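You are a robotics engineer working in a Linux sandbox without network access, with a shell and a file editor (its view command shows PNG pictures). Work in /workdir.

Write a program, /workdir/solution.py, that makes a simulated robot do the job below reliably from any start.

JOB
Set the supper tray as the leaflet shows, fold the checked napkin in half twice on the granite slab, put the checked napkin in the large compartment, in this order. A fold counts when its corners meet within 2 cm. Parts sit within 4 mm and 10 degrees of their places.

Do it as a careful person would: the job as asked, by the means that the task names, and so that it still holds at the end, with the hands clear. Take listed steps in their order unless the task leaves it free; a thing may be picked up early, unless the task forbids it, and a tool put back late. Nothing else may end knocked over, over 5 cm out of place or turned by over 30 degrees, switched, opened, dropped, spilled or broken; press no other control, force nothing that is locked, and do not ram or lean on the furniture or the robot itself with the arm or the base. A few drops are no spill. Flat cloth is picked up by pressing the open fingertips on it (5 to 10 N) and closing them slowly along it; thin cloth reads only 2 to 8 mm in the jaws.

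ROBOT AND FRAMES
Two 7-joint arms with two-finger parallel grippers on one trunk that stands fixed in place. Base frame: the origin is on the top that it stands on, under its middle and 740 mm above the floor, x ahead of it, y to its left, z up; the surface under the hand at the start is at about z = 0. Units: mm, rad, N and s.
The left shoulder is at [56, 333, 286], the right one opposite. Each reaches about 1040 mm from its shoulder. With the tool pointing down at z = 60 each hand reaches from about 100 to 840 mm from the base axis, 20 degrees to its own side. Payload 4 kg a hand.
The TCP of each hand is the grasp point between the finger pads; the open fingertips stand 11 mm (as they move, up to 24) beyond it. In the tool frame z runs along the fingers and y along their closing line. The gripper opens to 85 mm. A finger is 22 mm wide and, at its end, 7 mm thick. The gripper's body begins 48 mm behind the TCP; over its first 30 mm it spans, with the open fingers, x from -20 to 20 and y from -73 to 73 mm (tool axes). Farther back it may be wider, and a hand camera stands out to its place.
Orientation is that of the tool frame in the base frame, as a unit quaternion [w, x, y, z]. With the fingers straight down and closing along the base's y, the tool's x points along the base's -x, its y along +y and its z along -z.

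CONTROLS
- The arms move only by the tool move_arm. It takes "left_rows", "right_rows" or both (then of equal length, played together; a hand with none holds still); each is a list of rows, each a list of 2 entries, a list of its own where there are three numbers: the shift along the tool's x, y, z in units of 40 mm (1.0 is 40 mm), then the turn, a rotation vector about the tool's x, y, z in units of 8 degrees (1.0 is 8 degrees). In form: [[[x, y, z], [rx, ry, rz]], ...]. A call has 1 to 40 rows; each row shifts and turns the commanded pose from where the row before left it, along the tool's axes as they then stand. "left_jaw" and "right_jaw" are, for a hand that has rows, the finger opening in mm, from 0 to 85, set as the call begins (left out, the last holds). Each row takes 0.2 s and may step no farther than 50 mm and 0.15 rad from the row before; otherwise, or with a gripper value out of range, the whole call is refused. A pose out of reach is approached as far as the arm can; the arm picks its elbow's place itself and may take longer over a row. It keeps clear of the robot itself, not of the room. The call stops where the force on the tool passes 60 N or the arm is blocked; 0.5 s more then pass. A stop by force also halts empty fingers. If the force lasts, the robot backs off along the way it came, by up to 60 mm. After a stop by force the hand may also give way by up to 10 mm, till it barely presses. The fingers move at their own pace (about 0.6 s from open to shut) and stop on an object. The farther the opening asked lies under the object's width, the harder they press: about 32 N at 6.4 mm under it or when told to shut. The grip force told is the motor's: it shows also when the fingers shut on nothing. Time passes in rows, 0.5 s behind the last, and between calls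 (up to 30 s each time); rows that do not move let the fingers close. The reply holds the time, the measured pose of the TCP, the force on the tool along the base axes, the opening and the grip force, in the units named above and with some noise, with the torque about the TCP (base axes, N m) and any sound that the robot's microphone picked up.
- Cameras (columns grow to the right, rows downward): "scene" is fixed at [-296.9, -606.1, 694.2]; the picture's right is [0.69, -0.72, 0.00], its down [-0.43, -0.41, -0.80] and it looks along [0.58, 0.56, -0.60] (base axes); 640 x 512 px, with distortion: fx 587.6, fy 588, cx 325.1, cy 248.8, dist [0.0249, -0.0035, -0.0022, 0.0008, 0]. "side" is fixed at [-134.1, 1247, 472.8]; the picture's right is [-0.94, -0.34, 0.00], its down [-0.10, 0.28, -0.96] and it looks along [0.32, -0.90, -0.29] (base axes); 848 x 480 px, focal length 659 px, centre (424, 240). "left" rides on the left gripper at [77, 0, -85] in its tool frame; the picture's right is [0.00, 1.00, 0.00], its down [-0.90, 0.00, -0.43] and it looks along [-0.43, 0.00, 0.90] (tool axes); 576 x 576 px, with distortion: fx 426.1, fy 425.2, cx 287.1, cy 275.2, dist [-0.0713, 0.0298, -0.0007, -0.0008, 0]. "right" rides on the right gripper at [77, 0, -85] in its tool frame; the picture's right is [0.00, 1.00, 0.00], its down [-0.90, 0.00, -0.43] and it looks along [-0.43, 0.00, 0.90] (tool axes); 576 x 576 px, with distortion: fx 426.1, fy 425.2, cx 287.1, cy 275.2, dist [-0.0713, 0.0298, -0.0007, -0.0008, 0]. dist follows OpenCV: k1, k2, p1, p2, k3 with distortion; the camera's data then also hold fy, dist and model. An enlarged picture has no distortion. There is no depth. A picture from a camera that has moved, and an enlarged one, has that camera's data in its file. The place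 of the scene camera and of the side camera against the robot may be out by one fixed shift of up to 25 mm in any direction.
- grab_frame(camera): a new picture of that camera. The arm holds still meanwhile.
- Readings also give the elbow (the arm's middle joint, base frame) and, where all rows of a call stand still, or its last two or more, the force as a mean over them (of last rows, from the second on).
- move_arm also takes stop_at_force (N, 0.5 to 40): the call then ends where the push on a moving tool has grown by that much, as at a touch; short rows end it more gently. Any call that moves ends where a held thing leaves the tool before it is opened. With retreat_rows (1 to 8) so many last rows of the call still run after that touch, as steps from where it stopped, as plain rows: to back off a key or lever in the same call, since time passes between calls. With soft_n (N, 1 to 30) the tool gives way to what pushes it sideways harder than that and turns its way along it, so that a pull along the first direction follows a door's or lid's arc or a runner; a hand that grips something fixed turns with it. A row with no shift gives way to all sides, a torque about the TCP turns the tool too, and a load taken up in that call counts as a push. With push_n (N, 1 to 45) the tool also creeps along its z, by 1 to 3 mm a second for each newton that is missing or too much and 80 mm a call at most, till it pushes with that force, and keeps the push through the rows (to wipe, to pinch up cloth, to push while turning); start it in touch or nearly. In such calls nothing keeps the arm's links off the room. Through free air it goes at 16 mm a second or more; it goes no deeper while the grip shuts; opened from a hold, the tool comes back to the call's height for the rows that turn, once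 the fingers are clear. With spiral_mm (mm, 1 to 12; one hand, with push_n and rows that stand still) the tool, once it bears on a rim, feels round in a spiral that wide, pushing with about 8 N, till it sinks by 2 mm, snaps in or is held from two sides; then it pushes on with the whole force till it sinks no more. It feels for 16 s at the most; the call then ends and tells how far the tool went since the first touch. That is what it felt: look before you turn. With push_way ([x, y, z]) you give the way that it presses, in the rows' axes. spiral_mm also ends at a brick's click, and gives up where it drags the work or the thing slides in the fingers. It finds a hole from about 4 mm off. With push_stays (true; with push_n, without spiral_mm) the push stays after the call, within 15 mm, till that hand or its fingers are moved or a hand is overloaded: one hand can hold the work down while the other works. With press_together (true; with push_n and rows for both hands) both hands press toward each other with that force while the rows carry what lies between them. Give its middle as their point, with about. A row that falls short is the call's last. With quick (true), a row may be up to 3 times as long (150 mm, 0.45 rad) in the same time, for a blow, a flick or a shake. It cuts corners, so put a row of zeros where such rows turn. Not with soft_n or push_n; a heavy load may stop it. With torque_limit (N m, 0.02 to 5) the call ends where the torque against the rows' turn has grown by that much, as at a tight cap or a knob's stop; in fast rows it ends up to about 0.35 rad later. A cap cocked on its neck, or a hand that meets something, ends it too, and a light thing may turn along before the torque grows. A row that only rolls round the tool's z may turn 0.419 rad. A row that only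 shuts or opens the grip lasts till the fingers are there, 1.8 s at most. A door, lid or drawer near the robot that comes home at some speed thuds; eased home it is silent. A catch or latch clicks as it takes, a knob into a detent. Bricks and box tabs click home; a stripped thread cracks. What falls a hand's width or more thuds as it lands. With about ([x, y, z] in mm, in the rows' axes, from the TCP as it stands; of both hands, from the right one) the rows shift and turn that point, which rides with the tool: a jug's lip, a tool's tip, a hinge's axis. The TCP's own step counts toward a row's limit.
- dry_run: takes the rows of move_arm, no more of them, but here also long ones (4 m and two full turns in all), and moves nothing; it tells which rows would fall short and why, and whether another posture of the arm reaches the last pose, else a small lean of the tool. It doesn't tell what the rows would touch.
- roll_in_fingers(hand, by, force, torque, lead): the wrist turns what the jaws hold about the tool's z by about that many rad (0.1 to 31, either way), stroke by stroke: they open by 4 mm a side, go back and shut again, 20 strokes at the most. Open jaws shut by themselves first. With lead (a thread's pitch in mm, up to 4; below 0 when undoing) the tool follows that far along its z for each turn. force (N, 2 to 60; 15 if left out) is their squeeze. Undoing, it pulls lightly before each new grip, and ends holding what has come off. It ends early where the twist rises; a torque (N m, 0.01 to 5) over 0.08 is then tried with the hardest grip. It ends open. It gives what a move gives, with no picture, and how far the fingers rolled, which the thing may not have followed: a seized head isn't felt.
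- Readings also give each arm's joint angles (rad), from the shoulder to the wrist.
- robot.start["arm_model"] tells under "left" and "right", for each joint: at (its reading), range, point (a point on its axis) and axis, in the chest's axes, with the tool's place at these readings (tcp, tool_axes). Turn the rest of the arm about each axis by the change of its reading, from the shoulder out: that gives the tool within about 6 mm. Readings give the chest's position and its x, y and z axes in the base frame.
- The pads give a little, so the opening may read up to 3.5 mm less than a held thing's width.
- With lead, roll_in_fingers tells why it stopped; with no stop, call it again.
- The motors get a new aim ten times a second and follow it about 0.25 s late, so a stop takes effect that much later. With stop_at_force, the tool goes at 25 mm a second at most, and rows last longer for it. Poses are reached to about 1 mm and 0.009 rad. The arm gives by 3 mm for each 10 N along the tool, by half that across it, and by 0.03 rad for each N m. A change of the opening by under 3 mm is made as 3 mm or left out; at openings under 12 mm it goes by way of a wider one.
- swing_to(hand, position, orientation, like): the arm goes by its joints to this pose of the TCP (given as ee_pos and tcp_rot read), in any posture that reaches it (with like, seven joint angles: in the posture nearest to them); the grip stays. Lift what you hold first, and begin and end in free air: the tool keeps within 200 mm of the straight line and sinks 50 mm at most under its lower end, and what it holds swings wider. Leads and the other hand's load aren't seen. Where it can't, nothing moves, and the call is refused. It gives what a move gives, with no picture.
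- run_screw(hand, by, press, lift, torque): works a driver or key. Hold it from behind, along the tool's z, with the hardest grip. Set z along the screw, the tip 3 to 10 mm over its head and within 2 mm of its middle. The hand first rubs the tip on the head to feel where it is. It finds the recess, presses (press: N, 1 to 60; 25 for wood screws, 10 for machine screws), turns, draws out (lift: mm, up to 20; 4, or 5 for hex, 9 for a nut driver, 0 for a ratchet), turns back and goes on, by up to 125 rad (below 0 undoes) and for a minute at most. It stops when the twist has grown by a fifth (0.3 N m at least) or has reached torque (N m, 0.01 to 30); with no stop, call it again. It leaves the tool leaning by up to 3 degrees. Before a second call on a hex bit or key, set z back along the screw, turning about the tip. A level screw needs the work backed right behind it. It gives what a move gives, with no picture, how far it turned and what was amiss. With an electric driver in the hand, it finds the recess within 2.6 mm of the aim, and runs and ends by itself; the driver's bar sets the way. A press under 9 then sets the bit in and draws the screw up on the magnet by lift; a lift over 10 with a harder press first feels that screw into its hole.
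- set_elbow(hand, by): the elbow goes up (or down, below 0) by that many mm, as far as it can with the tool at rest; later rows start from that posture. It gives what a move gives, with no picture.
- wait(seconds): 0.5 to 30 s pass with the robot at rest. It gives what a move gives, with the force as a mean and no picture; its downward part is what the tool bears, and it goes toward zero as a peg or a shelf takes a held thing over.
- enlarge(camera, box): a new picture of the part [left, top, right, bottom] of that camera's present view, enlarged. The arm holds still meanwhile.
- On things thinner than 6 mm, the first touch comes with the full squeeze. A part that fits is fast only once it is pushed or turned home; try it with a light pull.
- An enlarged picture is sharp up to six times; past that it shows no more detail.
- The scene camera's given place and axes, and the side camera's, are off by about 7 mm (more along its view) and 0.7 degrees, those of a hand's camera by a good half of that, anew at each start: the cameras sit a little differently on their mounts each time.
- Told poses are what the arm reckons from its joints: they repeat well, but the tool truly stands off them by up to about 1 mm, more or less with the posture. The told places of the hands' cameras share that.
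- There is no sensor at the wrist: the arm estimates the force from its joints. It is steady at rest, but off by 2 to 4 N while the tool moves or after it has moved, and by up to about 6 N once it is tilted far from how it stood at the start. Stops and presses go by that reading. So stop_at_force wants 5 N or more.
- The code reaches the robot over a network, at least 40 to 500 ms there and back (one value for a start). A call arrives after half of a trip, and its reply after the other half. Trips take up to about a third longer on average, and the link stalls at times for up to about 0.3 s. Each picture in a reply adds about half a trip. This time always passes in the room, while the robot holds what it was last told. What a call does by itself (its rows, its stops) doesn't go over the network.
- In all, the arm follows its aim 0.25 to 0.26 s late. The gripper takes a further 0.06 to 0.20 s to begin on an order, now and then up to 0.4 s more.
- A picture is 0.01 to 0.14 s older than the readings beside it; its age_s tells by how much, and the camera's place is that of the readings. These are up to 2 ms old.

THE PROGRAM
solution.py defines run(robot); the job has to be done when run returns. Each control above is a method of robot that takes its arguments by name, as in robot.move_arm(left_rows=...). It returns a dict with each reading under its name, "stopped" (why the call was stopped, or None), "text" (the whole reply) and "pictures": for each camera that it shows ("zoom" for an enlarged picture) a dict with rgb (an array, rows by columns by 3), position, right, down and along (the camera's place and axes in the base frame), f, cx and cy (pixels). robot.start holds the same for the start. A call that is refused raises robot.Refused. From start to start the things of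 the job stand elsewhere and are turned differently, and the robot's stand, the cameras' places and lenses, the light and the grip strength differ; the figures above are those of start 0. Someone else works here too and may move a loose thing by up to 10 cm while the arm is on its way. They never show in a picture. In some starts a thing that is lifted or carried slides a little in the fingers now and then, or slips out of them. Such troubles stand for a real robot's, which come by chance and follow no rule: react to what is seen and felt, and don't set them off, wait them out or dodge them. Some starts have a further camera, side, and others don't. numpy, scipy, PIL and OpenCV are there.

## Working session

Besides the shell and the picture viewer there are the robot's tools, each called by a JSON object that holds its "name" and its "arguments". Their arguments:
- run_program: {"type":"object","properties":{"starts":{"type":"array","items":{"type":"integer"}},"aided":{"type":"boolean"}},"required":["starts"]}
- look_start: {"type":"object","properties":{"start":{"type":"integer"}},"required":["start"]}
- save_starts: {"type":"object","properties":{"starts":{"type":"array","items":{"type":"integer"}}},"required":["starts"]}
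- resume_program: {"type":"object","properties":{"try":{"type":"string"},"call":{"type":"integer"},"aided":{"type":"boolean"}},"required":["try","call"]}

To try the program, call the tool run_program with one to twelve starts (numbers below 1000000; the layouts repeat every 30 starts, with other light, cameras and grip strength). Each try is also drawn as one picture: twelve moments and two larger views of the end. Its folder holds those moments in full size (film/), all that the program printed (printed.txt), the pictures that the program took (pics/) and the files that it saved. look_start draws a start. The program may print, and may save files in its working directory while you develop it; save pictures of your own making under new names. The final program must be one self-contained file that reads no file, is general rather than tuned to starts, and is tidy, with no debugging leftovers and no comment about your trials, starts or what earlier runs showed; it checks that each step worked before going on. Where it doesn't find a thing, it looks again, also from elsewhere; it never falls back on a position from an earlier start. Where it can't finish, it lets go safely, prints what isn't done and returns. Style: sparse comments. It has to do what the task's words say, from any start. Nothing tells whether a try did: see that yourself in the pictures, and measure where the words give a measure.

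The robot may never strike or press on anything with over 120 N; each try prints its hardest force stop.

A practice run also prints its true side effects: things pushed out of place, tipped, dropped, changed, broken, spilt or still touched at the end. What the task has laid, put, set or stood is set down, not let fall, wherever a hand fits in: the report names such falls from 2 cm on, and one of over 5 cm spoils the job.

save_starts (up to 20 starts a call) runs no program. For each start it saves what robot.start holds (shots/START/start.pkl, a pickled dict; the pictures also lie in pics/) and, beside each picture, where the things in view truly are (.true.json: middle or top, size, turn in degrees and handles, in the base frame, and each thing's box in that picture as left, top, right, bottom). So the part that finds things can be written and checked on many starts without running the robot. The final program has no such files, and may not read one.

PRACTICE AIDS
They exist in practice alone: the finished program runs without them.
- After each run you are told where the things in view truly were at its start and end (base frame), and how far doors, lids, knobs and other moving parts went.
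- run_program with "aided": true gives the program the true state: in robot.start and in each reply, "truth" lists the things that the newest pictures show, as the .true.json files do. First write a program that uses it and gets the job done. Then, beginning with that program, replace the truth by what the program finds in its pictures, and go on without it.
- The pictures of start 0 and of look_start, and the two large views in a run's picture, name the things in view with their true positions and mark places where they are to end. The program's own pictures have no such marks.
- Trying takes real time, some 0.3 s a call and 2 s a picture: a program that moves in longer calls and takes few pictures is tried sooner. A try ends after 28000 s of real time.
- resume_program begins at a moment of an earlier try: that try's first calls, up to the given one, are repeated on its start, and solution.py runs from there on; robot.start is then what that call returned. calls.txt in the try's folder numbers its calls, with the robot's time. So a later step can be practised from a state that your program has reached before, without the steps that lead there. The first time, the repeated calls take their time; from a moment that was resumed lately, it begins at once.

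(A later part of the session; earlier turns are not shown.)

```bash
cd /workdir && cat runs/070_start17906/log.txt | cut -c1-220 | head -90; cat tmp/tr.py; cat dev/xn.py dev/xp.py dev/w0.py
```

```text
LOC variant 26 [68, 14, 20, 44, 10, 0, 68]
8.8 move_arm left {'left_rows': 40} -> [-16.4, 724.4, 349.0] F [-2.1, -0.7, 0.4] T [0.17, -0.32, -0.04] gap 85.1 0.1 q [-0.83, 0.47, 1.48, 1.51, -0.47, 1.58, 0.58]  real 8.4
9.8 move_arm left {'left_rows': 2} -> [-42.1, 717.1, 351.6] F [-1.0, -0.4, -0.7] T [0.11, -0.18, 0.18] gap 85.1 0.0 q [-0.88, 0.48, 1.5, 1.51, -0.48, 1.59, 0.53]  real 1.8
11.4 move_arm right {'right_rows': 3} -> [422.6, -623.1, 350.7] F [0.4, 0.4, -2.0] T [-0.09, 0.02, 0.04] gap 85.1 0.1 q [-0.52, 0.37, 0.26, 1.27, -0.09, 1.51, -2.38]  real 1.6
17.6 swing_to right {} -> [372.6, -181.4, 350.2] F [0.2, -0.9, -1.5] T [0.21, -0.11, -0.13] gap 85.1 0.0 q [1.6, 0.17, 1.37, 1.66, -0.17, 1.44, -2.13]  real 6.8
19.5 move_arm right {'right_rows': 6, 'right_jaw': 85.0} -> [371.9, -181.7, 345.7] F [-0.6, -0.1, -1.6] T [-0.15, -0.09, 0.18] gap 85.1 0.0 q [1.42, 0.47, 1.27, 1.49, -0.14, 1.68, -2.07]  real 3.0
23.9 move_arm right {'right_rows': 17, 'right_jaw': 85.0} -> [315.6, -207.9, 226.4] F [-0.3, -0.3, -0.6] T [0.2, -0.03, 0.05] gap 85.1 0.0 q [1.85, -0.17, 0.96, 2.3, 0.59, 0.91, -1.6]  real 4.4
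29.0 move_arm right {'right_rows': 20, 'right_jaw': 85.0} -> [341.4, -264.7, 345.6] F [-0.7, -1.4, -0.9] T [0.32, -0.05, -0.34] gap 85.1 0.1 q [2.08, -1.03, 0.74, 1.94, 0.72, 1.65, -0.09]  real 5.0
LOC use  ('right', array([ 356.7, -222.4,   -0.8]), array([ 3.4,  2. , -0.6,  0.2,  0. ,  0. ])) #10
31.4 move_arm right {'right_rows': 5} -> [391.7, -252.6, 350.8] F [0.0, 0.9, -1.3] T [-0.32, -0.18, 0.12] gap 85.1 0.0 q [2.36, -0.8, 1.14, 1.67, 0.73, 1.81, 0.05]  real 2.2
39.9 swing_to right {} -> [316.4, -592.0, 428.8] F [-0.6, 0.1, -1.7] T [-0.06, -0.03, 0.05] gap 85.1 0.1 q [-0.69, 0.12, 0.13, 1.34, -0.01, 1.68, 0.81]  real 9.7
41.4 move_arm right {'right_rows': 4, 'right_jaw': 85.0} -> [315.4, -592.8, 428.7] F [-0.5, -1.7, -1.7] T [0.28, 0.06, 0.01] gap 85.1 0.0 q [-0.78, 0.01, 0.19, 1.48, -0.2, 1.51, 0.95]  real 2.3
LOC flat t11 {'hand': 'right', 'front': True}
45.2 move_arm right {'right_rows': 12, 'right_jaw': 80.0} -> [249.5, -586.3, 66.9] F [-0.5, 0.9, -0.5] T [-0.14, -0.13, 0.03] gap 79.9 0.0 q [-0.82, 0.46, 0.16, 2.25, -0.17, 0.44, 1.1]  real 4.2
46.5 move_arm right {'right_rows': 3} -> [250.8, -585.9, 24.3] F [-1.1, 1.8, -1.2] T [-0.28, -0.29, 0.12] gap 79.9 0.2 q [-0.86, 0.59, 0.1, 2.28, -0.2, 0.29, 1.13]  real 2.6
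47.8 move_arm right {'right_rows': 3, 'push_n': 3.0} -> [250.9, -586.0, 21.8] F [-1.1, 1.4, 2.6] T [-0.21, -0.33, 0.13] gap 80.3 1.5 q [-0.86, 0.59, 0.1, 2.28, -0.2, 0.28, 1.13]  real 2.9
49.9 move_arm right {'right_rows': 7, 'push_n': 3.0} -> [204.7, -586.2, 21.9] F [2.1, -0.2, 2.8] T [0.11, -0.04, -0.1] gap 80.3 0.6 q [-1.02, 0.57, 0.05, 2.36, -0.16, 0.2, 1.24]  real 6.3
51.0 move_arm right {'right_rows': 2} -> [204.4, -585.6, 65.8] F [-0.8, 0.2, -0.2] T [-0.08, -0.24, -0.15] gap 79.9 0.1 q [-0.98, 0.43, 0.1, 2.34, -0.12, 0.37, 1.21]  real 2.5
54.1 move_arm right {'right_rows': 12, 'right_jaw': 85.0} -> [248.4, -598.0, 428.4] F [-0.8, 0.0, -0.6] T [0.02, -0.04, -0.15] gap 85.1 0.1 q [-0.95, -0.06, 0.19, 1.55, -0.19, 1.55, 1.12]  real 4.1
59.5 move_arm right {'right_rows': 17, 'right_jaw': 24.0} -> [150.0, -701.5, 83.5] F [-0.3, 0.8, -2.7] T [0.11, -0.1, 0.05] gap 24.4 0.0 q [-1.59, 0.74, 0.42, 2.07, -1.12, 1.14, 1.27]  real 5.5
61.2 move_arm right {'right_rows': 5} -> [149.4, -703.1, 31.5] F [0.3, -0.7, -2.0] T [0.32, 0.15, 0.09] gap 24.4 0.1 q [-1.61, 0.87, 0.38, 2.07, -1.21, 1.08, 1.4]  real 2.6
64.5 move_arm right {'right_rows': 13} -> [172.9, -703.9, 39.9] F [-0.5, 0.7, -2.2] T [0.0, -0.06, -0.02] gap 24.4 0.2 q [-1.56, 0.84, 0.36, 2.09, -1.24, 1.06, 1.36]  real 9.9
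65.6 move_arm right {'right_rows': 1, 'right_jaw': 0.0} -> [172.9, -704.1, 39.9] F [-0.5, 0.7, -2.2] T [-0.01, -0.05, -0.03] gap 1.5 33.0 q [-1.56, 0.84, 0.36, 2.09, -1.24, 1.06, 1.36]  real 4.6
LOC shut 1.5
74.3 move_arm right {'right_rows': 36} -> [477.0, -707.8, 46.6] F [-0.5, 0.5, 0.7] T [-0.24, -0.22, -0.03] gap 1.5 32.8 q [-0.28, 1.31, 1.02, 0.83, -0.59, 1.64, -0.6]  real 49.2
76.1 move_arm right {'right_rows': 1, 'right_jaw': 22.0} -> [476.8, -707.9, 46.5] F [-1.4, 0.0, 1.1] T [-0.28, -0.54, 0.07] gap 21.5 0.1 q [-0.28, 1.31, 1.02, 0.84, -0.6, 1.64, -0.59]  real 9.1
77.6 move_arm right {'right_rows': 4} -> [488.5, -707.4, 137.9] F [-0.6, 0.1, -0.6] T [-0.04, -0.08, 0.02] gap 21.5 0.1 q [-0.32, 1.21, 1.02, 0.69, -0.54, 1.83, -0.61]  real 5.1
81.0 move_arm right {'right_rows': 10, 'right_jaw': 85.0} -> [414.9, -541.0, 380.4] F [0.0, -0.8, -1.2] T [0.09, 0.01, 0.05] gap 85.1 0.1 q [0.64, 0.42, 1.55, 1.5, -0.27, 1.45, -0.72]  real 3.9
LOC one [9, 6] [16, 3] t28 {'size': [159, 320]}
84.4 move_arm right {'right_rows': 10, 'right_jaw': 80.0} -> [415.4, -598.6, 67.2] F [-0.2, -0.5, 0.0] T [0.05, -0.07, 0.04] gap 80.3 0.1 q [-0.05, 0.82, 0.95, 1.85, -0.83, 0.93, -0.18]  real 3.5
85.7 move_arm right {'right_rows': 3} -> [416.7, -597.5, 24.5] F [-0.6, -1.1, -0.4] T [0.13, -0.11, 0.06] gap 80.3 0.1 q [-0.1, 0.88, 0.87, 1.88, -0.92, 0.83, -0.1]  real 2.1
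87.0 move_arm right {'right_rows': 3, 'push_n': 3.6} -> [417.6, -597.3, 22.3] F [-1.1, -0.1, 4.5] T [0.15, -0.11, 0.2] gap 80.7 1.6 q [-0.1, 0.89, 0.86, 1.88, -0.93, 0.83, -0.1]  real 3.5
90.9 move_arm right {'right_rows': 16, 'push_n': 3.6} -> [352.0, -643.7, 22.0] F [0.3, 0.7, 4.8] T [0.06, 0.01, 0.07] gap 81.0 2.3 q [-0.14, 1.0, 1.12, 1.95, -1.13, 1.0, -1.33]  real 17.8
92.0 move_arm right {'right_rows': 2} -> [350.8, -642.9, 64.4] F [-0.2, 0.4, -1.9] T [-0.19, -0.13, -0.16] gap 80.3 0.1 q [-0.11, 0.93, 1.19, 1.93, -1.02, 1.06, -1.39]  real 3.1
96.1 move_arm right {'right_rows': 17, 'right_jaw': 85.0} -> [354.0, -588.9, 380.2] F [-0.3, 0.5, -0.7] T [-0.37, 0.02, -0.06] gap 85.1 0.0 q [0.61, 0.23, 1.48, 1.58, -0.07, 1.36, -0.73]  real 3.8
101.2 move_arm right {'right_rows': 18, 'right_jaw': 80.0} -> [248.5, -653.3, 67.0] F [-0.4, -0.5, -1.6] T [0.09, -0.08, 0.11] gap 80.3 0.1 q [-0.29, 0.82, 1.16, 2.1, -0.99, 0.93, -1.12]  real 4.8
102.5 move_arm right {'right_rows': 3} -> [249.6, -653.4, 24.2] F [-1.3, 0.1, -1.0] T [0.28, -0.27, 0.11] gap 80.3 0.0 q [-0.34, 0.91, 1.07, 2.12, -1.13, 0.87, -1.03]  real 2.2
103.7 move_arm right {'right_rows': 3, 'push_n': 3.0} -> [250.1, -653.6, 22.3] F [-1.8, -0.3, 3.6] T [0.24, -0.34, 0.06] gap 80.7 1.8 q [-0.35, 0.91, 1.07, 2.12, -1.14, 0.87, -1.02]  real 4.6
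105.8 move_arm right {'right_rows': 7, 'push_n': 3.0} -> [212.7, -654.2, 22.2] F [1.8, 0.5, 3.7] T [0.09, -0.01, 0.03] gap 80.7 1.3 q [-0.43, 0.89, 1.07, 2.18, -1.17, 0.84, -0.95]  real 8.5
106.9 move_arm right {'right_rows': 2} -> [211.6, -653.7, 66.1] F [-0.4, 0.4, -1.7] T [-0.01, -0.13, -0.25] gap 80.3 0.0 q [-0.36, 0.8, 1.18, 2.16, -1.01, 0.91, -1.06]  real 3.6
109.3 move_arm right {'right_rows': 8} -> [211.7, -655.6, 349.9] F [0.4, 0.0, -1.0] T [0.12, -0.13, -0.17] gap 80.3 0.1 q [-0.02, 0.46, 1.7, 1.62, -0.46, 1.58, -1.51]  real 3.0
113.5 swing_to right {} -> [340.4, -645.0, 381.2] F [-0.9, 0.7, -1.4] T [-0.16, -0.28, -0.05] gap 80.3 0.0 q [-0.55, 0.26, 0.41, 1.33, -0.1, 1.57, -2.21]  real 6.2
115.0 move_arm right {'right_rows': 4, 'right_jaw': 85.0} -> [340.6, -644.3, 381.2] F [0.5, 0.2, -1.0] T [-0.04, 0.12, -0.1] gap 85.1 0.1 q [-0.48, 0.39, 0.42, 1.18, 0.02, 1.75, -2.27]  real 1.5
118.4 move_arm right {'right_rows': 10, 'right_jaw': 80.0} -> [209.9, -651.3, 66.4] F [-0.5, 0.3, -1.2] T [-0.16, -0.08, 0.14] gap 80.3 0.1 q [-0.91, 0.52, 0.3, 2.14, -0.31, 0.52, -1.7]  real 4.1
119.7 move_arm right {'right_rows': 3} -> [211.5, -651.4, 24.6] F [-0.9, -0.1, -1.3] T [-0.15, -0.14, 0.06] gap 80.3 0.1 q [-0.96, 0.63, 0.24, 2.16, -0.37, 0.4, -1.65]  real 2.4
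121.0 move_arm right {'right_rows': 3, 'push_n': 3.0} -> [211.8, -651.8, 22.2] F [-1.7, 1.1, 3.7] T [-0.17, -0.15, 0.32] gap 80.7 2.0 q [-0.95, 0.63, 0.24, 2.17, -0.38, 0.38, -1.66]  real 4.8
122.5 move_arm right {'right_rows': 4, 'push_n': 3.0} -> [214.0, -651.6, 22.2] F [-0.8, 0.1, 4.6] T [-0.07, -0.26, 0.01] gap 80.7 1.9 q [-0.95, 0.63, 0.24, 2.17, -0.41, 0.38, -1.68]  real 6.4
123.6 move_arm right {'right_rows': 2} -> [213.4, -651.0, 66.3] F [-0.6, 0.0, -0.8] T [-0.03, -0.22, 0.08] gap 80.3 0.0 q [-0.88, 0.52, 0.34, 2.15, -0.35, 0.52, -1.73]  real 4.0
126.3 move_arm right {'right_rows': 10, 'right_jaw': 85.0} -> [348.0, -646.2, 380.0] F [-1.4, 1.6, -0.5] T [-0.23, -0.32, 0.07] gap 85.1 0.1 q [-0.44, 0.42, 0.48, 1.15, -0.01, 1.76, -2.25]  real 3.0
132.2 move_arm right {'right_rows': 20, 'right_jaw': 24.0} -> [149.1, -663.6, 85.8] F [1.0, -0.7, -2.2] T [0.18, 0.12, 0.14] gap 24.1 0.0 q [-2.28, 0.74, -0.52, 2.17, -0.65, 0.62, 0.86]  real 5.6
133.9 move_arm right {'right_rows': 5} -> [149.0, -663.0, 30.5] F [0.3, -0.6, -2.3] T [0.26, 0.1, 0.08] gap 24.1 0.1 q [-2.29, 0.92, -0.52, 2.17, -0.67, 0.46, 0.97]  real 2.8
137.2 move_arm right {'right_rows': 13} -> [172.9, -662.3, 40.5] F [-0.4, -0.1, -1.3] T [0.22, -0.02, -0.01] gap 24.1 0.0 q [-2.26, 0.9, -0.57, 2.2, -0.71, 0.42, 0.94]  real 9.0
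138.5 move_arm right {'right_rows': 1, 'right_jaw': 0.0} -> [172.8, -662.5, 40.5] F [-0.4, -0.2, -1.0] T [0.23, -0.05, -0.01] gap 1.9 32.9 q [-2.26, 0.9, -0.57, 2.2, -0.71, 0.42, 0.95]  real 4.7
LOC shut 1.9
144.6 move_arm right {'right_rows': 26} -> [475.8, -653.9, 45.9] F [-0.4, -0.4, 0.2] T [-0.09, -0.16, 0.09] gap 1.9 32.7 q [-0.32, 1.11, 0.43, 1.04, -0.07, 1.42, -0.84]  real 40.1
145.9 move_arm right {'right_rows': 1, 'right_jaw': 22.0} -> [475.9, -653.7, 45.9] F [-0.5, -0.5, 0.2] T [-0.1, -0.18, 0.08] gap 21.8 0.0 q [-0.32, 1.11, 0.43, 1.04, -0.07, 1.42, -0.84]  real 5.6
147.4 move_arm right {'right_rows': 4} -> [487.8, -652.6, 138.5] F [-0.7, 1.0, -0.7] T [-0.36, -0.18, 0.03] gap 21.8 0.0 q [-0.32, 1.01, 0.44, 0.92, -0.04, 1.63, -0.82]  real 3.9
150.2 move_arm right {'right_rows': 8, 'right_jaw': 85.0} -> [403.3, -591.1, 290.5] F [0.3, -0.4, -1.1] T [0.03, 0.13, 0.11] gap 85.1 0.0 q [-0.08, 0.25, 0.54, 1.69, 0.08, 1.12, -1.02]  real 2.2
LOC two [0, -9] [5, -33] [4, -16] sp 33 t32 {'size': [167, 161]}
154.7 move_arm right {'right_rows': 17, 'right_jaw': 85.0} -> [309.1, -194.5, 312.3] F [-0.1, 0.9, -2.2] T [-0.04, -0.11, -0.01] gap 85.1 0.1 q [0.63, -0.11, -0.09, 1.97, 0.23, 1.21, -1.32]  real 4.4
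161.2 move_arm right {'right_rows': 20, 'right_jaw': 80.0} -> [407.2, -644.1, 66.9] F [0.4, -0.1, -0.5] T [-0.08, 0.1, 0.06] gap 79.9 0.0 q [-0.52, 0.69, 0.33, 1.76, -0.32, 0.74, -0.63]  real 6.9
162.5 move_arm right {'right_rows': 3} -> [407.3, -644.3, 24.2] F [-0.1, 1.3, -0.5] T [-0.09, -0.14, 0.07] gap 79.9 0.1 q [-0.53, 0.77, 0.31, 1.79, -0.35, 0.64, -0.61]  real 3.1
163.8 move_arm right {'right_rows': 3, 'push_n': 3.5} -> [407.6, -644.6, 23.1] F [-1.4, 2.6, 4.7] T [-0.07, -0.16, 0.11] gap 80.7 1.5 q [-0.54, 0.77, 0.3, 1.79, -0.35, 0.63, -0.61]  real 5.7
170.1 move_arm right {'right_rows': 28, 'push_n': 3.5} -> [274.2, -656.7, 23.1] F [-0.1, 0.7, 4.4] T [0.1, -0.3, -0.05] gap 80.7 1.9 q [-1.37, 0.75, -0.55, 2.03, 0.72, 0.56, 1.87]  real 30.6
172.0 move_arm right {'right_rows': 2} -> [272.6, -657.7, 65.1] F [-0.6, 0.4, -1.0] T [-0.03, -0.1, 0.14] gap 79.9 0.0 q [-1.44, 0.67, -0.64, 2.0, 0.63, 0.68, 1.96]  real 4.5
174.3 move_arm right {'right_rows': 8, 'right_jaw': 85.0} -> [274.1, -712.4, 314.4] F [-0.8, 0.9, -1.1] T [0.14, -0.13, -0.18] gap 85.1 0.1 q [-1.57, 0.6, -0.83, 1.22, 0.27, 1.67, 2.36]  real 2.5
179.6 move_arm right {'right_rows': 17, 'right_jaw': 80.0} -> [241.5, -648.8, 66.0] F [-0.7, -0.6, -0.1] T [0.14, -0.19, 0.22] gap 79.9 0.0 q [-1.28, 0.55, -0.29, 2.09, 0.28, 0.53, 0.77]  real 4.8
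180.9 move_arm right {'right_rows': 3} -> [240.1, -649.0, 24.9] F [-0.5, -1.1, -0.1] T [0.23, -0.16, 0.12] gap 79.9 0.1 q [-1.22, 0.65, -0.22, 2.12, 0.34, 0.41, 0.72]  real 2.6
182.2 move_arm right {'right_rows': 3, 'push_n': 3.9} -> [240.2, -649.5, 23.1] F [-0.7, -0.4, 5.5] T [0.23, -0.05, 0.08] gap 80.7 1.9 q [-1.21, 0.65, -0.21, 2.12, 0.34, 0.4, 0.72]  real 5.1
184.3 move_arm right {'right_rows': 7, 'push_n': 3.9} -> [211.1, -649.1, 23.2] F [1.5, 0.8, 5.1] T [0.05, -0.1, -0.04] gap 80.3 1.4 q [-1.3, 0.64, -0.22, 2.16, 0.36, 0.37, 0.79]  real 8.8
185.4 move_arm right {'right_rows': 2} -> [210.0, -648.0, 67.6] F [-0.8, -0.1, -0.4] T [0.04, -0.11, -0.22] gap 79.9 0.0 q [-1.36, 0.53, -0.3, 2.14, 0.31, 0.52, 0.85]  real 5.4
188.1 move_arm right {'right_rows': 10, 'right_jaw': 85.0} -> [160.3, -652.0, 380.8] F [0.1, -0.2, -0.6] T [0.12, -0.01, -0.05] gap 85.1 0.0 q [-1.81, 0.03, -0.34, 1.62, -0.22, 1.46, 1.48]  real 3.1
LOC facing -90
193.5 move_arm right {'right_rows': 17, 'right_jaw': 40.0} -> [155.1, -627.6, 89.1] F [0.6, 0.1, -1.2] T [0.24, 0.32, -0.01] gap 40.3 0.1 q [-2.1, 0.65, -0.22, 2.28, -0.92, 0.73, 1.18]  real 5.6
195.2 move_arm right {'right_rows': 5} -> [154.4, -629.2, 35.5] F [0.0, 0.1, -2.4] T [0.05, 0.04, 0.13] gap 40.3 0.1 q [-2.13, 0.83, -0.26, 2.28, -1.03, 0.58, 1.36]  real 2.5
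199.4 move_arm right {'right_rows': 18} -> [196.3, -628.9, 43.3] F [-0.5, -0.2, -2.6] T [0.2, -0.03, 0.05] gap 40.7 0.0 q [-2.06, 0.81, -0.35, 2.33, -1.18, 0.5, 1.39]  real 18.4
200.7 move_arm right {'right_rows': 1, 'right_jaw': 0.0} -> [196.2, -629.0, 43.4] F [-0.4, -0.3, -2.9] T [0.2, -0.06, 0.06] gap 3.0 32.7 q [-2.07, 0.81, -0.35, 2.33, -1.18, 0.5, 1.39]  real 6.6
LOC shut 3.0
209.5 move_arm right {'right_rows': 40} -> [299.3, -329.1, 278.6] F [0.3, -1.4, -2.1] T [0.23, -0.13, -0.12] gap 3.3 32.3 q [-0.02, -0.12, -0.02, 2.07, -0.0, 1.2, -0.75]  real 45.2
218.2 move_arm right {'right_rows': 40} -> [290.9, -245.5, 45.0] F [-0.5, 0.8, 1.9] T [0.07, -0.09, 0.0] gap 3.3 32.8 q [-0.65, 0.7, -0.72, 2.46, 0.25, 0.22, -0.2]  real 41.7
219.2 move_arm right {'right_rows': 1} -> [290.7, -256.9, 36.3] F [-1.0, 0.2, 2.4] T [0.25, -0.21, -0.11] gap 3.7 32.5 q [-0.86, 0.83, -0.77, 2.46, 0.31, 0.21, -0.08]  real 5.4
220.2 move_arm right {'right_rows': 1, 'right_jaw': 22.0} -> [290.1, -257.4, 35.5] F [-0.3, -0.2, 0.1] T [0.23, -0.19, -0.16] gap 22.6 0.2 q [-0.85, 0.83, -0.77, 2.46, 0.3, 0.22, -0.08]  real 5.5
221.7 move_arm right {'right_rows': 4} -> [291.0, -268.5, 126.2] F [-0.2, -0.9, -0.3] T [0.07, -0.08, -0.25] gap 22.6 0.0 q [-1.16, 0.62, -1.14, 2.37, 0.12, 0.59, -0.03]  real 4.8
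226.5 move_arm right {'right_rows': 18, 'right_jaw': 85.0} -> [245.4, -191.4, 241.5] F [-0.4, -1.7, -0.3] T [0.42, 0.08, 0.01] gap 85.1 0.1 q [-0.41, -0.43, -0.83, 2.29, -0.27, 0.94, -0.28]  real 4.7
LOC end [-9, -2] [-32, -7] [-12, 2] sp 33 t29 {'off': [5, -4], 'ext': 96, 'size': [168, 162]}
import sys, glob, re
for d in sorted(glob.glob(f'/workdir/runs/{sys.argv[1]}_*')):
    out = ''
    for l in open(d + '/log.txt'):
        if not l.startswith('LOC'): continue
        l = l[4:].strip().replace(', ', ',').replace("'", '').replace(': ', ':'); w = l.split()
        if w[0] == 'variant': out += ('\n   ' if '{' in l else d[-5:] + ' ') + w[1] + ' '
        elif w[0] in ('one', 'two'): out += l.split(' {')[0] + ' | '
        elif w[0] == 'shut': out += 'g' + w[1] + ' '
        elif w[0] == 'trace': out += '<' + l[6:] + '> '
        elif w[0] == 'drag': out += 'd'
        elif w[0] == 'facing': out += 'f' + w[1] + ' '
< truncated lines 98-118 >
...200] for l in r['text'].split('\n') if not any(x in l.split(':')[0] for x in known)]
        log('%.1f' % r['time'], control, h, {a: (len(v) if 'rows' in a and not isinstance(v, int) else v) for a, v in k.items() if a not in ('hand','position','orientation','like')}, '->', r[h+'_ee_pos'], 'F', r[h+'_ft_force'], 'T', r[h+'_torque'], 'gap', r[h+'_finger_gap'], r[h+'_grasp_force'], 'q', np.round(r[h+'_joint angles'], 2).tolist(), extra or '', 'real %.1f' % (time.time()-t))
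    return r
Hand.call = _logged
def zoom_at(H, cam, P, size):
    c = H.robot.start['pictures'].get(cam)
    if c is None:
        f = sorted(__import__('glob').glob('/workdir/runs/*_start%d/pics/000_%s.json' % (start_no(), cam)))[0]; c = __import__('json').load(open(f)); c['rgb'] = cv2.imread(f[:-4] + 'png')
    d = np.array(P, float) - c['position']; z = d @ c['along']
    u, v = c['cx'] + c['f']*(d @ c['right'])/z, c['cy'] + c['f']*(d @ c['down'])/z
    h, w = c['rgb'].shape[:2]; a = min(w/2, size/2*c['f']/z); b = a*h/w
    u = np.clip(u, a, w-a); v = np.clip(v, b, h-b)
    return H.call('enlarge', camera=cam, box=[int(x) for x in (u-a, v-b, u+a, v+b)])['pictures']['zoom']
def own(): return np.array(TRUTH['checked napkin']['own_corners'])
def setup(robot, sides=('right',)):
    for x in robot.start['truth']: TRUTH[x['name']] = x
    slab = np.array(TRUTH['granite slab']['top']); tray = slab + [-14, 370, 0]
    room = Room(); room.tray = np.array([tray[0], tray[1], -1.0]); room.leaflets = [(at(np.array(TRUTH['leaflet']['centre']) - [96, -2, 0], 0), -1.0, 212) if 'leaflet' in TRUTH else (at(tray + [193, 46, 0], 0), -1.0, 232), (at(tray + [193, 820, 0], 0), -1.0, 235)]
    for n, r, h in (('soup cup', 42, 68), ('soup cup cover', 42, 34), ('salt pot', 17, 54), ('pepper pot', 17, 54), ('relish dish', 26, 32)):
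        if n in TRUTH: room.posts[n] = [(TRUTH[n]['centre'][:2], r, h)]
    rd = dict(robot.start); hands = {s: Hand(robot, rd, room, s) for s in ('left', 'right')}
    L = hands['left']; L.travel([L.cartesian([118, 420, 350, 0, 0, 0])])
    H = hands['right']; b = heading(H.chain.base - tray)
    views = [H.look_at(at(tray, 12), 440, [b + o + d for d in (0, -20, 20, -40, 40)], raise_by=6) for o in (-80, 0, 80)]
    room.tray, H.mount, q = fit_tray(views, room.tray, H.mount, True)
    log('calibrated', room.tray, H.mount.round(2).tolist(), q)
    pickle.dump(H.mount, open('mount.pkl', 'wb'))
    return hands, slab
def look_cloth(H, near, dist, tag, z=9.5):
    V = H.look_at(at(near, z), dist, [89, 179, 269, 359]); O = see_napkin(V, at(near, z))
    log('PIC', tag, 'size', O.size, 'whole', O.whole)
    return O
class Fr:
    def __init__(s, K1, u, v, order): s.K1, s.u, s.v, s.order = at(K1, 0), u, v, list(order)
    def P(s, a, b): return s.K1 + a*s.u + b*s.v
    def n(s, f): return np.sin(np.radians(f))*s.u + np.cos(np.radians(f))*s.v
    def hd(s, f): return heading(s.n(f))
    def note(s, tag):
        t = TRUTH['checked napkin']; c = own()[s.order]
        L = np.array([[round((k - s.K1) @ s.u), round((k - s.K1) @ s.v), k[2]] for k in c]).astype(int)
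        log('LOC', tag, L.tolist(), 'top', int(t['top_z']), t['lies_open'], (L[0]-L[2])[:2].tolist(), (L[1]-L[3])[:2].tolist(), 'sp', int(max(norm(a-b) for a, b in combinations(c, 2)))); return c
def track5(pts, flip, z0):
    out = []
    for p, h, hd, t, *r in pts:
        R = turn(np.cross(UP, way(hd)), t) @ turn(way(hd), r[0] if r else 0) @ tool(hd + flip)
        out.append((at(p, z0 + h) - TIP*R[:, 2], R))
    return out
def rollpath(F, g, end, D, phi1, h, k, last, tilt, t0=0, tend=30, roll=0, rise=45, hend=12, hd0=0):
    D0 = norm(at(end - g, 0)); f0 = np.degrees(np.arctan2((end-g) @ F.u, (end-g) @ F.v))
    pts = [(g, 0, F.hd(hd0), t0, roll), (g + 0.3*rise*F.n(0), 0.6*rise, F.hd(hd0*0.7 + k*phi1*0.3), t0 + (tilt-t0)*0.6, roll*0.6), (g + 0.9*rise*F.n(phi1/2), rise, F.hd(hd0*0.3 + k*phi1*0.7), tilt, roll*0.3), (g + D*F.n(phi1), 30 + (h-20), F.hd(k*phi1), tilt)]
    for s in np.linspace(0, 1, 7)[1:]:
        f = phi1 + (f0-phi1)*s
        pts.append((g + (D + (D0-D)*s)*F.n(f), h if s < 0.9 else hend, F.hd(k*phi1*(1-s) + last*s), min(tilt, tend + 45*(1-s))))
    return pts
def pinch(H, pose, jaw, force=7, lift=0.0):
    p, R = pose; p = p + (TIP - reach_of_tips(jaw))*R[:, 2] + lift*UP
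    H.move([(p + 2*UP, R)], step=20, jaw=jaw)
    H.stay(3, push_n=force)
    H.stay(2, push_n=force, jaw=0)
    log('pinched', H.gap)
def release(H, v, kind, z0, opening=22):
    H.stay(1, jaw=opening)
    p, R = H.pose
    if kind == 0:
        H.move([(p + 8*UP - 12*R[:, 2], R), (p - 25*R[:, 2] + 70*UP, R)], step=25)
    else:
        low = (hand_points(int(opening))[:40*3] @ R.T + p)[:, 2].min()
        low = (hand_points(int(opening)) @ R.T + p)[:, 2].min()
        p = p + (z0 + 1.5 - low)*UP
        H.move([(p, R), (p + kind*v, R), (p + (kind + 10)*v + 70*UP, R)], step=12)
import json
def rec(kind, **k):
    with open('rec.jsonl', 'a') as f: print(json.dumps(dict(kind=kind, **k), default=lambda x: np.round(np.asarray(x, float), 1).tolist()), file=f)
def loc(F): return np.array([[(k - F.K1) @ F.u, (k - F.K1) @ F.v, k[2]] for k in own()[F.order]])
def roll2(F, g, end, D, P):
    phi, h, k, last, tilt, rise, hd0 = (P[x] for x in 'phi h k last tilt rise hd0'.split()); t0 = P.get('t0', 0)
    D0 = norm(at(end - g, 0)); f0 = np.degrees(np.arctan2((end-g) @ F.u, (end-g) @ F.v)); y1 = k*phi - hd0
    pts = [(g, 0, F.hd(hd0), t0), (g + 0.3*rise*F.n(hd0), 0.6*rise, F.hd(hd0*0.7 + y1*0.3), t0 + (tilt-t0)*0.6), (g + 0.9*rise*F.n((phi + hd0)/2), rise, F.hd(hd0*0.3 + y1*0.7), tilt), (g + D*F.n(phi), 10 + h, F.hd(y1), tilt, P['roll']*0.5)]
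    for s in np.linspace(0, 1, 7)[1:]:
        f = phi + (f0-phi)*s; b = np.sin(np.pi*s)
        pts.append((g + (D + (D0-D)*s + P['bulge']*b)*F.n(f), h if s < 0.9 else P.get('hend', 12), F.hd(k*phi*(1-s) + last*s - hd0 + P['ymid']*b), min(tilt, P.get('tend', 30) + 45*(1-s)), P['roll']*(b if s > 0.5 else 0.5 + b/2)))
    return pts
def pinch2(H, F, inner, hd, flip, jaw, dh, force, still, ztop):
    """inner: where the inner finger's face stands."""
    n = way(hd); tl = lambda g: -np.degrees(np.arcsin(min(dh/max(g, 14), 0.14)))
    p, R = track5([(inner - jaw/2*n, -dh/2, hd, tl(jaw))], flip, ztop)[0]
    p = p + (TIP - reach_of_tips(jaw))*R[:, 2]
    H.move([(p + 2*UP, R)], step=20, jaw=jaw, settle=1)
    H.stay(3, push_n=force)
    gs = [jaw] + [g for g in np.arange(jaw - 8, 13, -8)] + [0]
    for g0, g1 in zip(gs, gs[1:]):
        R = H.pose[1]
        shift = R.T @ (n*(g0 - g1)/2*still*(1 if g1 else 0.5)) - [0, 0, reach_of_tips(g1) - reach_of_tips(g0)]
        spin = R.T @ np.cross(UP, n)*(tl(g1) - tl(g0))
        H.rows([[(shift/40).tolist(), (spin/8).tolist()], STILL], jaw=g1, push_n=force)
    log('pinched', H.gap)
def feasible(H, W, gap=0):
    if os.environ.get("DBG"): log("feas", H.room.clearance(W, gap, ("table",)), H.chain.follow(H.joints[None], subdivide(H.pose, W, 40)), H.joints.round(2).tolist())
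    return H.room.clearance(W, gap, ('table',)) > 5 and H.chain.follow(H.joints[None], subdivide(H.pose, W, 40))[0] < 0.97
def errs(F, tag, **k):
    L = loc(F); log('LOC', tag, L[:, :2].round().astype(int).tolist(), 'top', int(TRUTH['checked napkin']['top_z']), (L[0]-L[2])[:2].round().astype(int).tolist(), (L[1]-L[3])[:2].round().astype(int).tolist(),
        'sp', int(max(norm((a-b)[:2]) for a, b in combinations(L, 2))), k or ''); rec(tag, K=L, **k); return L
def rub(H, p, d, force, z=10.5, jaw=0):
    d = at(d, 0); hd = heading(d)
    path = lambda f: [(at(p, z + 45 + TIP), tool(hd + f)), (at(p, z + 3 + TIP), tool(hd + f)), (at(p + d, z + TIP), tool(hd + f)), (at(p + d, z + 45 + TIP), tool(hd + f))]
    b = H.easiest([(abs(H.polar(path(f)[0])[3] - H.polar(H.pose)[3])/900, path(f)) for f in (0, 90, 180, -90)], jaw, spare=('table',))
    if b is None: log('LOC unreachable rub'); return
    W = b[1]; H.travel(W, jaw=jaw); H.move(W[1:2], step=25); H.stay(3, push_n=force); q, R = H.pose
    H.move([(q + d, R)], step=6, push_n=force, settle=1); q, R = H.pose
    H.move([(q + 45*UP, R)], step=25)
def straddle(H, pose, jaw, force):
    p, R = pose; p = p + (TIP - reach_of_tips(jaw))*R[:, 2]
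    H.move([(p + 2*UP, R)], step=20, jaw=jaw, settle=1); H.stay(3, push_n=force)
    gs = [jaw] + [g for g in np.arange(jaw - 12, 13, -12)] + [0]
    for g0, g1 in zip(gs, gs[1:]):
        H.rows([[[0, 0, -(reach_of_tips(g1) - reach_of_tips(g0))/40], [0, 0, 0]], STILL], jaw=g1, push_n=force)
    log('pinched', H.gap)
NAMES = dict(cup='soup cup', cover='soup cup cover', dish='relish dish', salt='salt pot', pepper='pepper pot', spoon='beech soup spoon')
COUNT = [0]; LAST = {}; HELD = [None]; TAG = ['']
_logged2 = Hand.call
def tpose(n):
    t = TRUTH[NAMES[n]]; return at(t['centre'], t['foot_top_z'][0]), turn(UP, t['yaw'] + 90)
def _watch(self, control, **k):
    try: r = _logged2(self, control, **k)
    except self.robot.Refused as e: log('LOC refused', control, e); raise
    COUNT[0] += 1
    if r.get('stopped') and 'stop_at_force' not in k: log('LOC stopped', r['stopped'])
    if 'spiral_mm' in k: log('LOC spiral', [l for l in r['text'].split('\n') if 'spiral' in l or 'touch' in l or 'felt' in l])
    for n, t in TRUTH.items():
        if 'centre' not in t or n in ('empanada', 'checked napkin'): continue
        s = np.array([*t['centre'], t.get('yaw', 0), t.get('tilt', 0)], float)
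        if HELD[0] and n == NAMES[HELD[0]]: pass
        elif n in LAST and (norm((s - LAST[n])[:3]) > 2.5 or s[4] - LAST[n][4] > 3): log('LOC moved', n, LAST[n], s, 'call', COUNT[0], control, self.pose[0])
        LAST[n] = s
    return r
Hand.call = _watch
_picture = Hand.picture
def _tagged(self):
    v = _picture(self)
    with open('views.pkl', 'ab') as f: pickle.dump(dict(tag=TAG[0], call=COUNT[0], side=self.side, pose=self.pose, gap=self.gap, mount=self.mount, wood=self.wood, truth=dict(TRUTH), tray=self.room.tray), f)
    return v
Hand.picture = _tagged
def trace(owner, name, show=None, tag=True):
    f = getattr(owner, name) if owner else globals()[name]
    def g(*a, **k):
        old = TAG[0]; part = next((x for x in a if isinstance(x, Part)), None) or next((x.part for x in a if isinstance(x, Move)), None)
        if tag: TAG[0] = name + (' ' + part.name if part else '')
        if name == 'put': HELD[0] = part.name
        try: r = f(*a, **k)
        except Trouble as e: log('LOC trouble in', name, e); raise
        finally:
            TAG[0] = old
            if name == 'put': HELD[0] = None
        if show:
            text = show(r, part, *a)
            if text is not None: log('LOC', name, part.name if part else '', text, '#%d' % COUNT[0])
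        return r
    setattr(owner, name, g) if owner else globals().__setitem__(name, g)
def err(part): return (part.pose[0] - tpose(part.name)[0]) if NAMES[part.name] in TRUTH else None
trace(Table, 'overview'); trace(Table, 'use', lambda r, p, T, h: (h.side, T.room.tray, h.mount) if r else None)
trace(Table, 'survey', lambda r, p, T, o: ([l[0] for l in T.room.leaflets], [(q.name, q.pose[0][:2]) for q in T.parts]))
trace(Table, 'look_for'); trace(Table, 'take', lambda r, p, T, m: None if r else (r, m.hand.gap, err(p))); trace(Table, 'put', lambda r, p, T, m: None if r else r)
trace(Table, 'sits', lambda r, p, T, h, _, *x: (bool(r), 'off', (p.pose[0] - T.place_of(p))[:2], 'true', NAMES[p.name] in TRUTH and (tpose(p.name)[0] - T.place_of(p, np.array([*TRUTH['supper tray']['centre'][:2], TRUTH['supper tray']['yaw'] + 90])), TRUTH[NAMES[p.name]]['tilt'], TRUTH[NAMES[p.name]]['yaw'])))
trace(Table, 'see_tray', lambda r, p, T, v, span: r - T.room.tray if norm(r - T.room.tray) > 3 or norm(r - T.room.tray) == 0 else None, False)
trace(Hand, 'travel', None, False)
trace(None, 'plan_move', lambda r, p, *a: None if r else 'none')

def setup2(robot):
    for x in robot.start['truth']: TRUTH[x['name']] = x
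    T = Table(robot); T.slab = T.room.slab = np.array(TRUTH['granite slab']['top']); tray = T.slab + [-14, 370, 0]; room = T.room
    room.tray = np.array([tray[0], tray[1], -1.0]); room.leaflets = [(at(tray + [193, 46, 0], 0), -1.0), (at(tray + [193, 820, 0], 0), -1.0)]
    for p in T.parts:
        if NAMES[p.name] in TRUTH: T.note(p, tpose(p.name))
    return T
def spread(): return int(round(max(norm((a - b)[:2]) for a, b in combinations(own(), 2))))
ri = lambda x: np.round(x).astype(int).tolist()
def _note(N, tag, **k):
    if 'checked napkin' not in TRUTH: log('LOC', tag, k); return
    C = own(); v, w = N.inward, N.aside
    if not hasattr(N, 'order'):
        o = sorted(range(4), key=lambda i: C[i] @ v); N.order = sorted(o[:2], key=lambda i: C[i] @ w) + sorted(o[2:], key=lambda i: C[i] @ w)
    K1, K2, K3, K4 = C[N.order] @ np.array([v, w]).T
    if tag == 'end': k['off'] = ri((at(TRUTH['checked napkin']['centre'], 0) - N.room.on_tray(COMPARTMENT))[:2]); k['ext'] = ri(np.abs((N.outline.corners - N.room.on_tray(COMPARTMENT)) @ turn(UP, N.room.tray[2]))[:, :2].max())
    if tag in ('two', 'end') and see_flap(N.view, N.outline) is not None: k['FLAP'] = 1
    if tag in ('one', 'two', 'end'): k['size'] = ri(N.outline.size)
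    one = spread() > 150
    log('LOC', tag, *(() if tag == 'flat' else (ri(K1 - K3), ri(K2 - K4)) if one else (ri(K1 - K3), ri(K2 - K3), ri(K4 - K3), 'sp', spread())), 't%d' % TRUTH['checked napkin']['top_z'], k or '')
    rec(tag, K=C[N.order], **k)
_expect = Napkin.expect
def _expect2(N, *sides):
    N.count = getattr(N, 'count', 0) + 1
    if N.count > 1: _note(N, ('one', 'two', 'end')[min(N.count, 4) - 2])
    return _expect(N, *sides)
Napkin.expect = _expect2
_survey = Napkin.survey
def _survey2(N):
    _survey(N); _note(N, 'flat', hand=N.hand.side, front=bool(N.in_front))
Napkin.survey = _survey2
_look = Napkin.look
def _look2(N, near, dist=470):
    N.table.use(N.hand); TAG[0] = {380: 'two', 330: 'end'}.get(dist, 'flat' if N.level == CLOTH else 'one'); r = _look(N, near, dist); TAG[0] = ''; return r
Napkin.look = _look2
_carry = Napkin.carry
INCARRY = [False]
def _carry2(N, *a, **k):
    INCARRY[0] = True
    try: return _carry(N, *a, **k)
    finally: INCARRY[0] = False
Napkin.carry = _carry2
_stay = Hand.stay
def _stay2(H, count=1, **k):
    r = _stay(H, count, **k)
    if INCARRY[0] and k.get('jaw') == 0: log('LOC shut', H.gap)
    return r
Hand.stay = _stay2
_easiest = Hand.easiest
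def _e(H, options, gap, spare=(), margin=4.0):
    r = _easiest(H, options, gap, spare, margin)
    if r is None and len(options) < 9:
        for o in options[:1] + options[-1:]: log('LOC dbg', H.side, 'clear', [round(H.room.clearance([p], gap, spare)) for p in o[1]], 'strain', [round(H.chain.plan(o[1][:i + 1], H.joints)[1], 2) for i in range(len(o[1]))], o[1][0][0].round())
    if r and 'tray' in spare: log('LOC facing', round(heading(r[1][-1][0] - r[1][-6][0])))
    return r
Hand.easiest = _e
_use0 = Table.use
def _use1(T, hand):
    v = _use0(T, hand)
    if v and hand.wood is None: hand.wood = wood_colour(v)
    return v
Table.use = _use1
```

```bash
cd /workdir && grep -h "right_rows': 3[0-9]" runs/070_start17906/log.txt runs/070_start17879/log.txt runs/070_start17847/log.txt runs/070_start17643/log.txt runs/070_start17705/log.txt runs/070_start17674/log.txt | cut -c1-110; for s in 17906 17879 17847 17643 17705 17674; do grep -m1 -B1 "LOC shut" runs/070_start$s/log.txt | cut -c1-90 | head -1; head -2 runs/070_start$s/rec.jsonl; done; cd tmp; python tagm.py 070 6 260 flat,one | head -3
```

```text
74.3 move_arm right {'right_rows': 36} -> [477.0, -707.8, 46.6] F [-0.5, 0.5, 0.7] T [-0.24, -0.22, -0.03] gap
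75.8 move_arm right {'right_rows': 36} -> [478.3, -703.6, 44.4] F [0.4, 1.5, -0.2] T [-0.09, 0.13, 0.46] gap 1
72.4 move_arm right {'right_rows': 36} -> [478.5, -704.9, 45.3] F [-1.6, 1.7, 0.3] T [-0.08, -0.29, 0.25] gap 
67.9 move_arm right {'right_rows': 36} -> [477.3, -702.6, 44.6] F [-1.1, 0.1, -0.9] T [-0.01, -0.13, -0.06] ga
76.7 move_arm right {'right_rows': 36} -> [478.2, -699.4, 44.1] F [-0.2, 0.3, 0.7] T [0.14, -0.16, -0.08] gap 
80.6 move_arm right {'right_rows': 36} -> [474.9, -707.5, 44.7] F [-1.4, 0.9, 0.4] T [-0.03, -0.08, 0.01] gap 
65.6 move_arm right {'right_rows': 1, 'right_jaw': 0.0} -> [172.9, -704.1, 39.9] F [-0.5, 
{"kind": "flat", "K": [[202.0, -746.0, 9.0], [209.0, -422.0, 9.0], [525.0, -759.0, 9.0], [532.0, -436.0, 9.0]], "hand": "right", "front": true}
{"kind": "one", "K": [[493.0, -747.0, 10.0], [499.0, -427.0, 9.0], [484.0, -753.0, 9.0], [483.0, -430.0, 9.0]], "size": [159, 320]}
67.8 move_arm right {'right_rows': 1, 'right_jaw': 0.0} -> [173.5, -704.3, 41.1] F [-0.1, 
{"kind": "flat", "K": [[202.0, -746.0, 9.0], [209.0, -422.0, 9.0], [525.0, -759.0, 9.0], [532.0, -436.0, 9.0]], "hand": "right", "front": true}
{"kind": "one", "K": [[486.0, -743.0, 10.0], [485.0, -422.0, 10.0], [486.0, -750.0, 9.0], [482.0, -427.0, 9.0]], "size": [322, 158]}
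64.5 move_arm right {'right_rows': 1, 'right_jaw': 0.0} -> [173.1, -706.3, 40.6] F [-1.7, 
{"kind": "flat", "K": [[202.0, -746.0, 9.0], [209.0, -422.0, 9.0], [525.0, -759.0, 9.0], [532.0, -436.0, 9.0]], "hand": "right", "front": true}
{"kind": "one", "K": [[482.0, -744.0, 10.0], [483.0, -423.0, 10.0], [485.0, -750.0, 9.0], [481.0, -427.0, 9.0]], "size": [321, 159]}
60.0 move_arm right {'right_rows': 1, 'right_jaw': 0.0} -> [171.2, -702.6, 40.1] F [-0.7, 
{"kind": "flat", "K": [[202.0, -746.0, 9.0], [209.0, -422.0, 9.0], [525.0, -759.0, 9.0], [532.0, -436.0, 9.0]], "hand": "right", "front": true}
{"kind": "one", "K": [[481.0, -742.0, 10.0], [482.0, -422.0, 10.0], [486.0, -749.0, 9.0], [482.0, -426.0, 9.0]], "size": [161, 322]}
68.6 move_arm right {'right_rows': 1, 'right_jaw': 0.0} -> [172.6, -701.0, 40.5] F [3.0, -
{"kind": "flat", "K": [[202.0, -746.0, 9.0], [209.0, -422.0, 9.0], [525.0, -759.0, 9.0], [532.0, -436.0, 9.0]], "hand": "right", "front": true}
{"kind": "one", "K": [[482.0, -744.0, 10.0], [484.0, -422.0, 10.0], [486.0, -748.0, 9.0], [480.0, -425.0, 9.0]], "size": [320, 159]}
72.5 move_arm right {'right_rows': 1, 'right_jaw': 0.0} -> [173.4, -705.0, 40.7] F [-0.3, 
{"kind": "flat", "K": [[202.0, -746.0, 9.0], [209.0, -422.0, 9.0], [525.0, -759.0, 9.0], [532.0, -436.0, 9.0]], "hand": "right", "front": true}
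{"kind": "one", "K": [[478.0, -747.0, 10.0], [483.0, -427.0, 10.0], [484.0, -753.0, 9.0], [482.0, -430.0, 9.0]], "size": [321, 161]}
```

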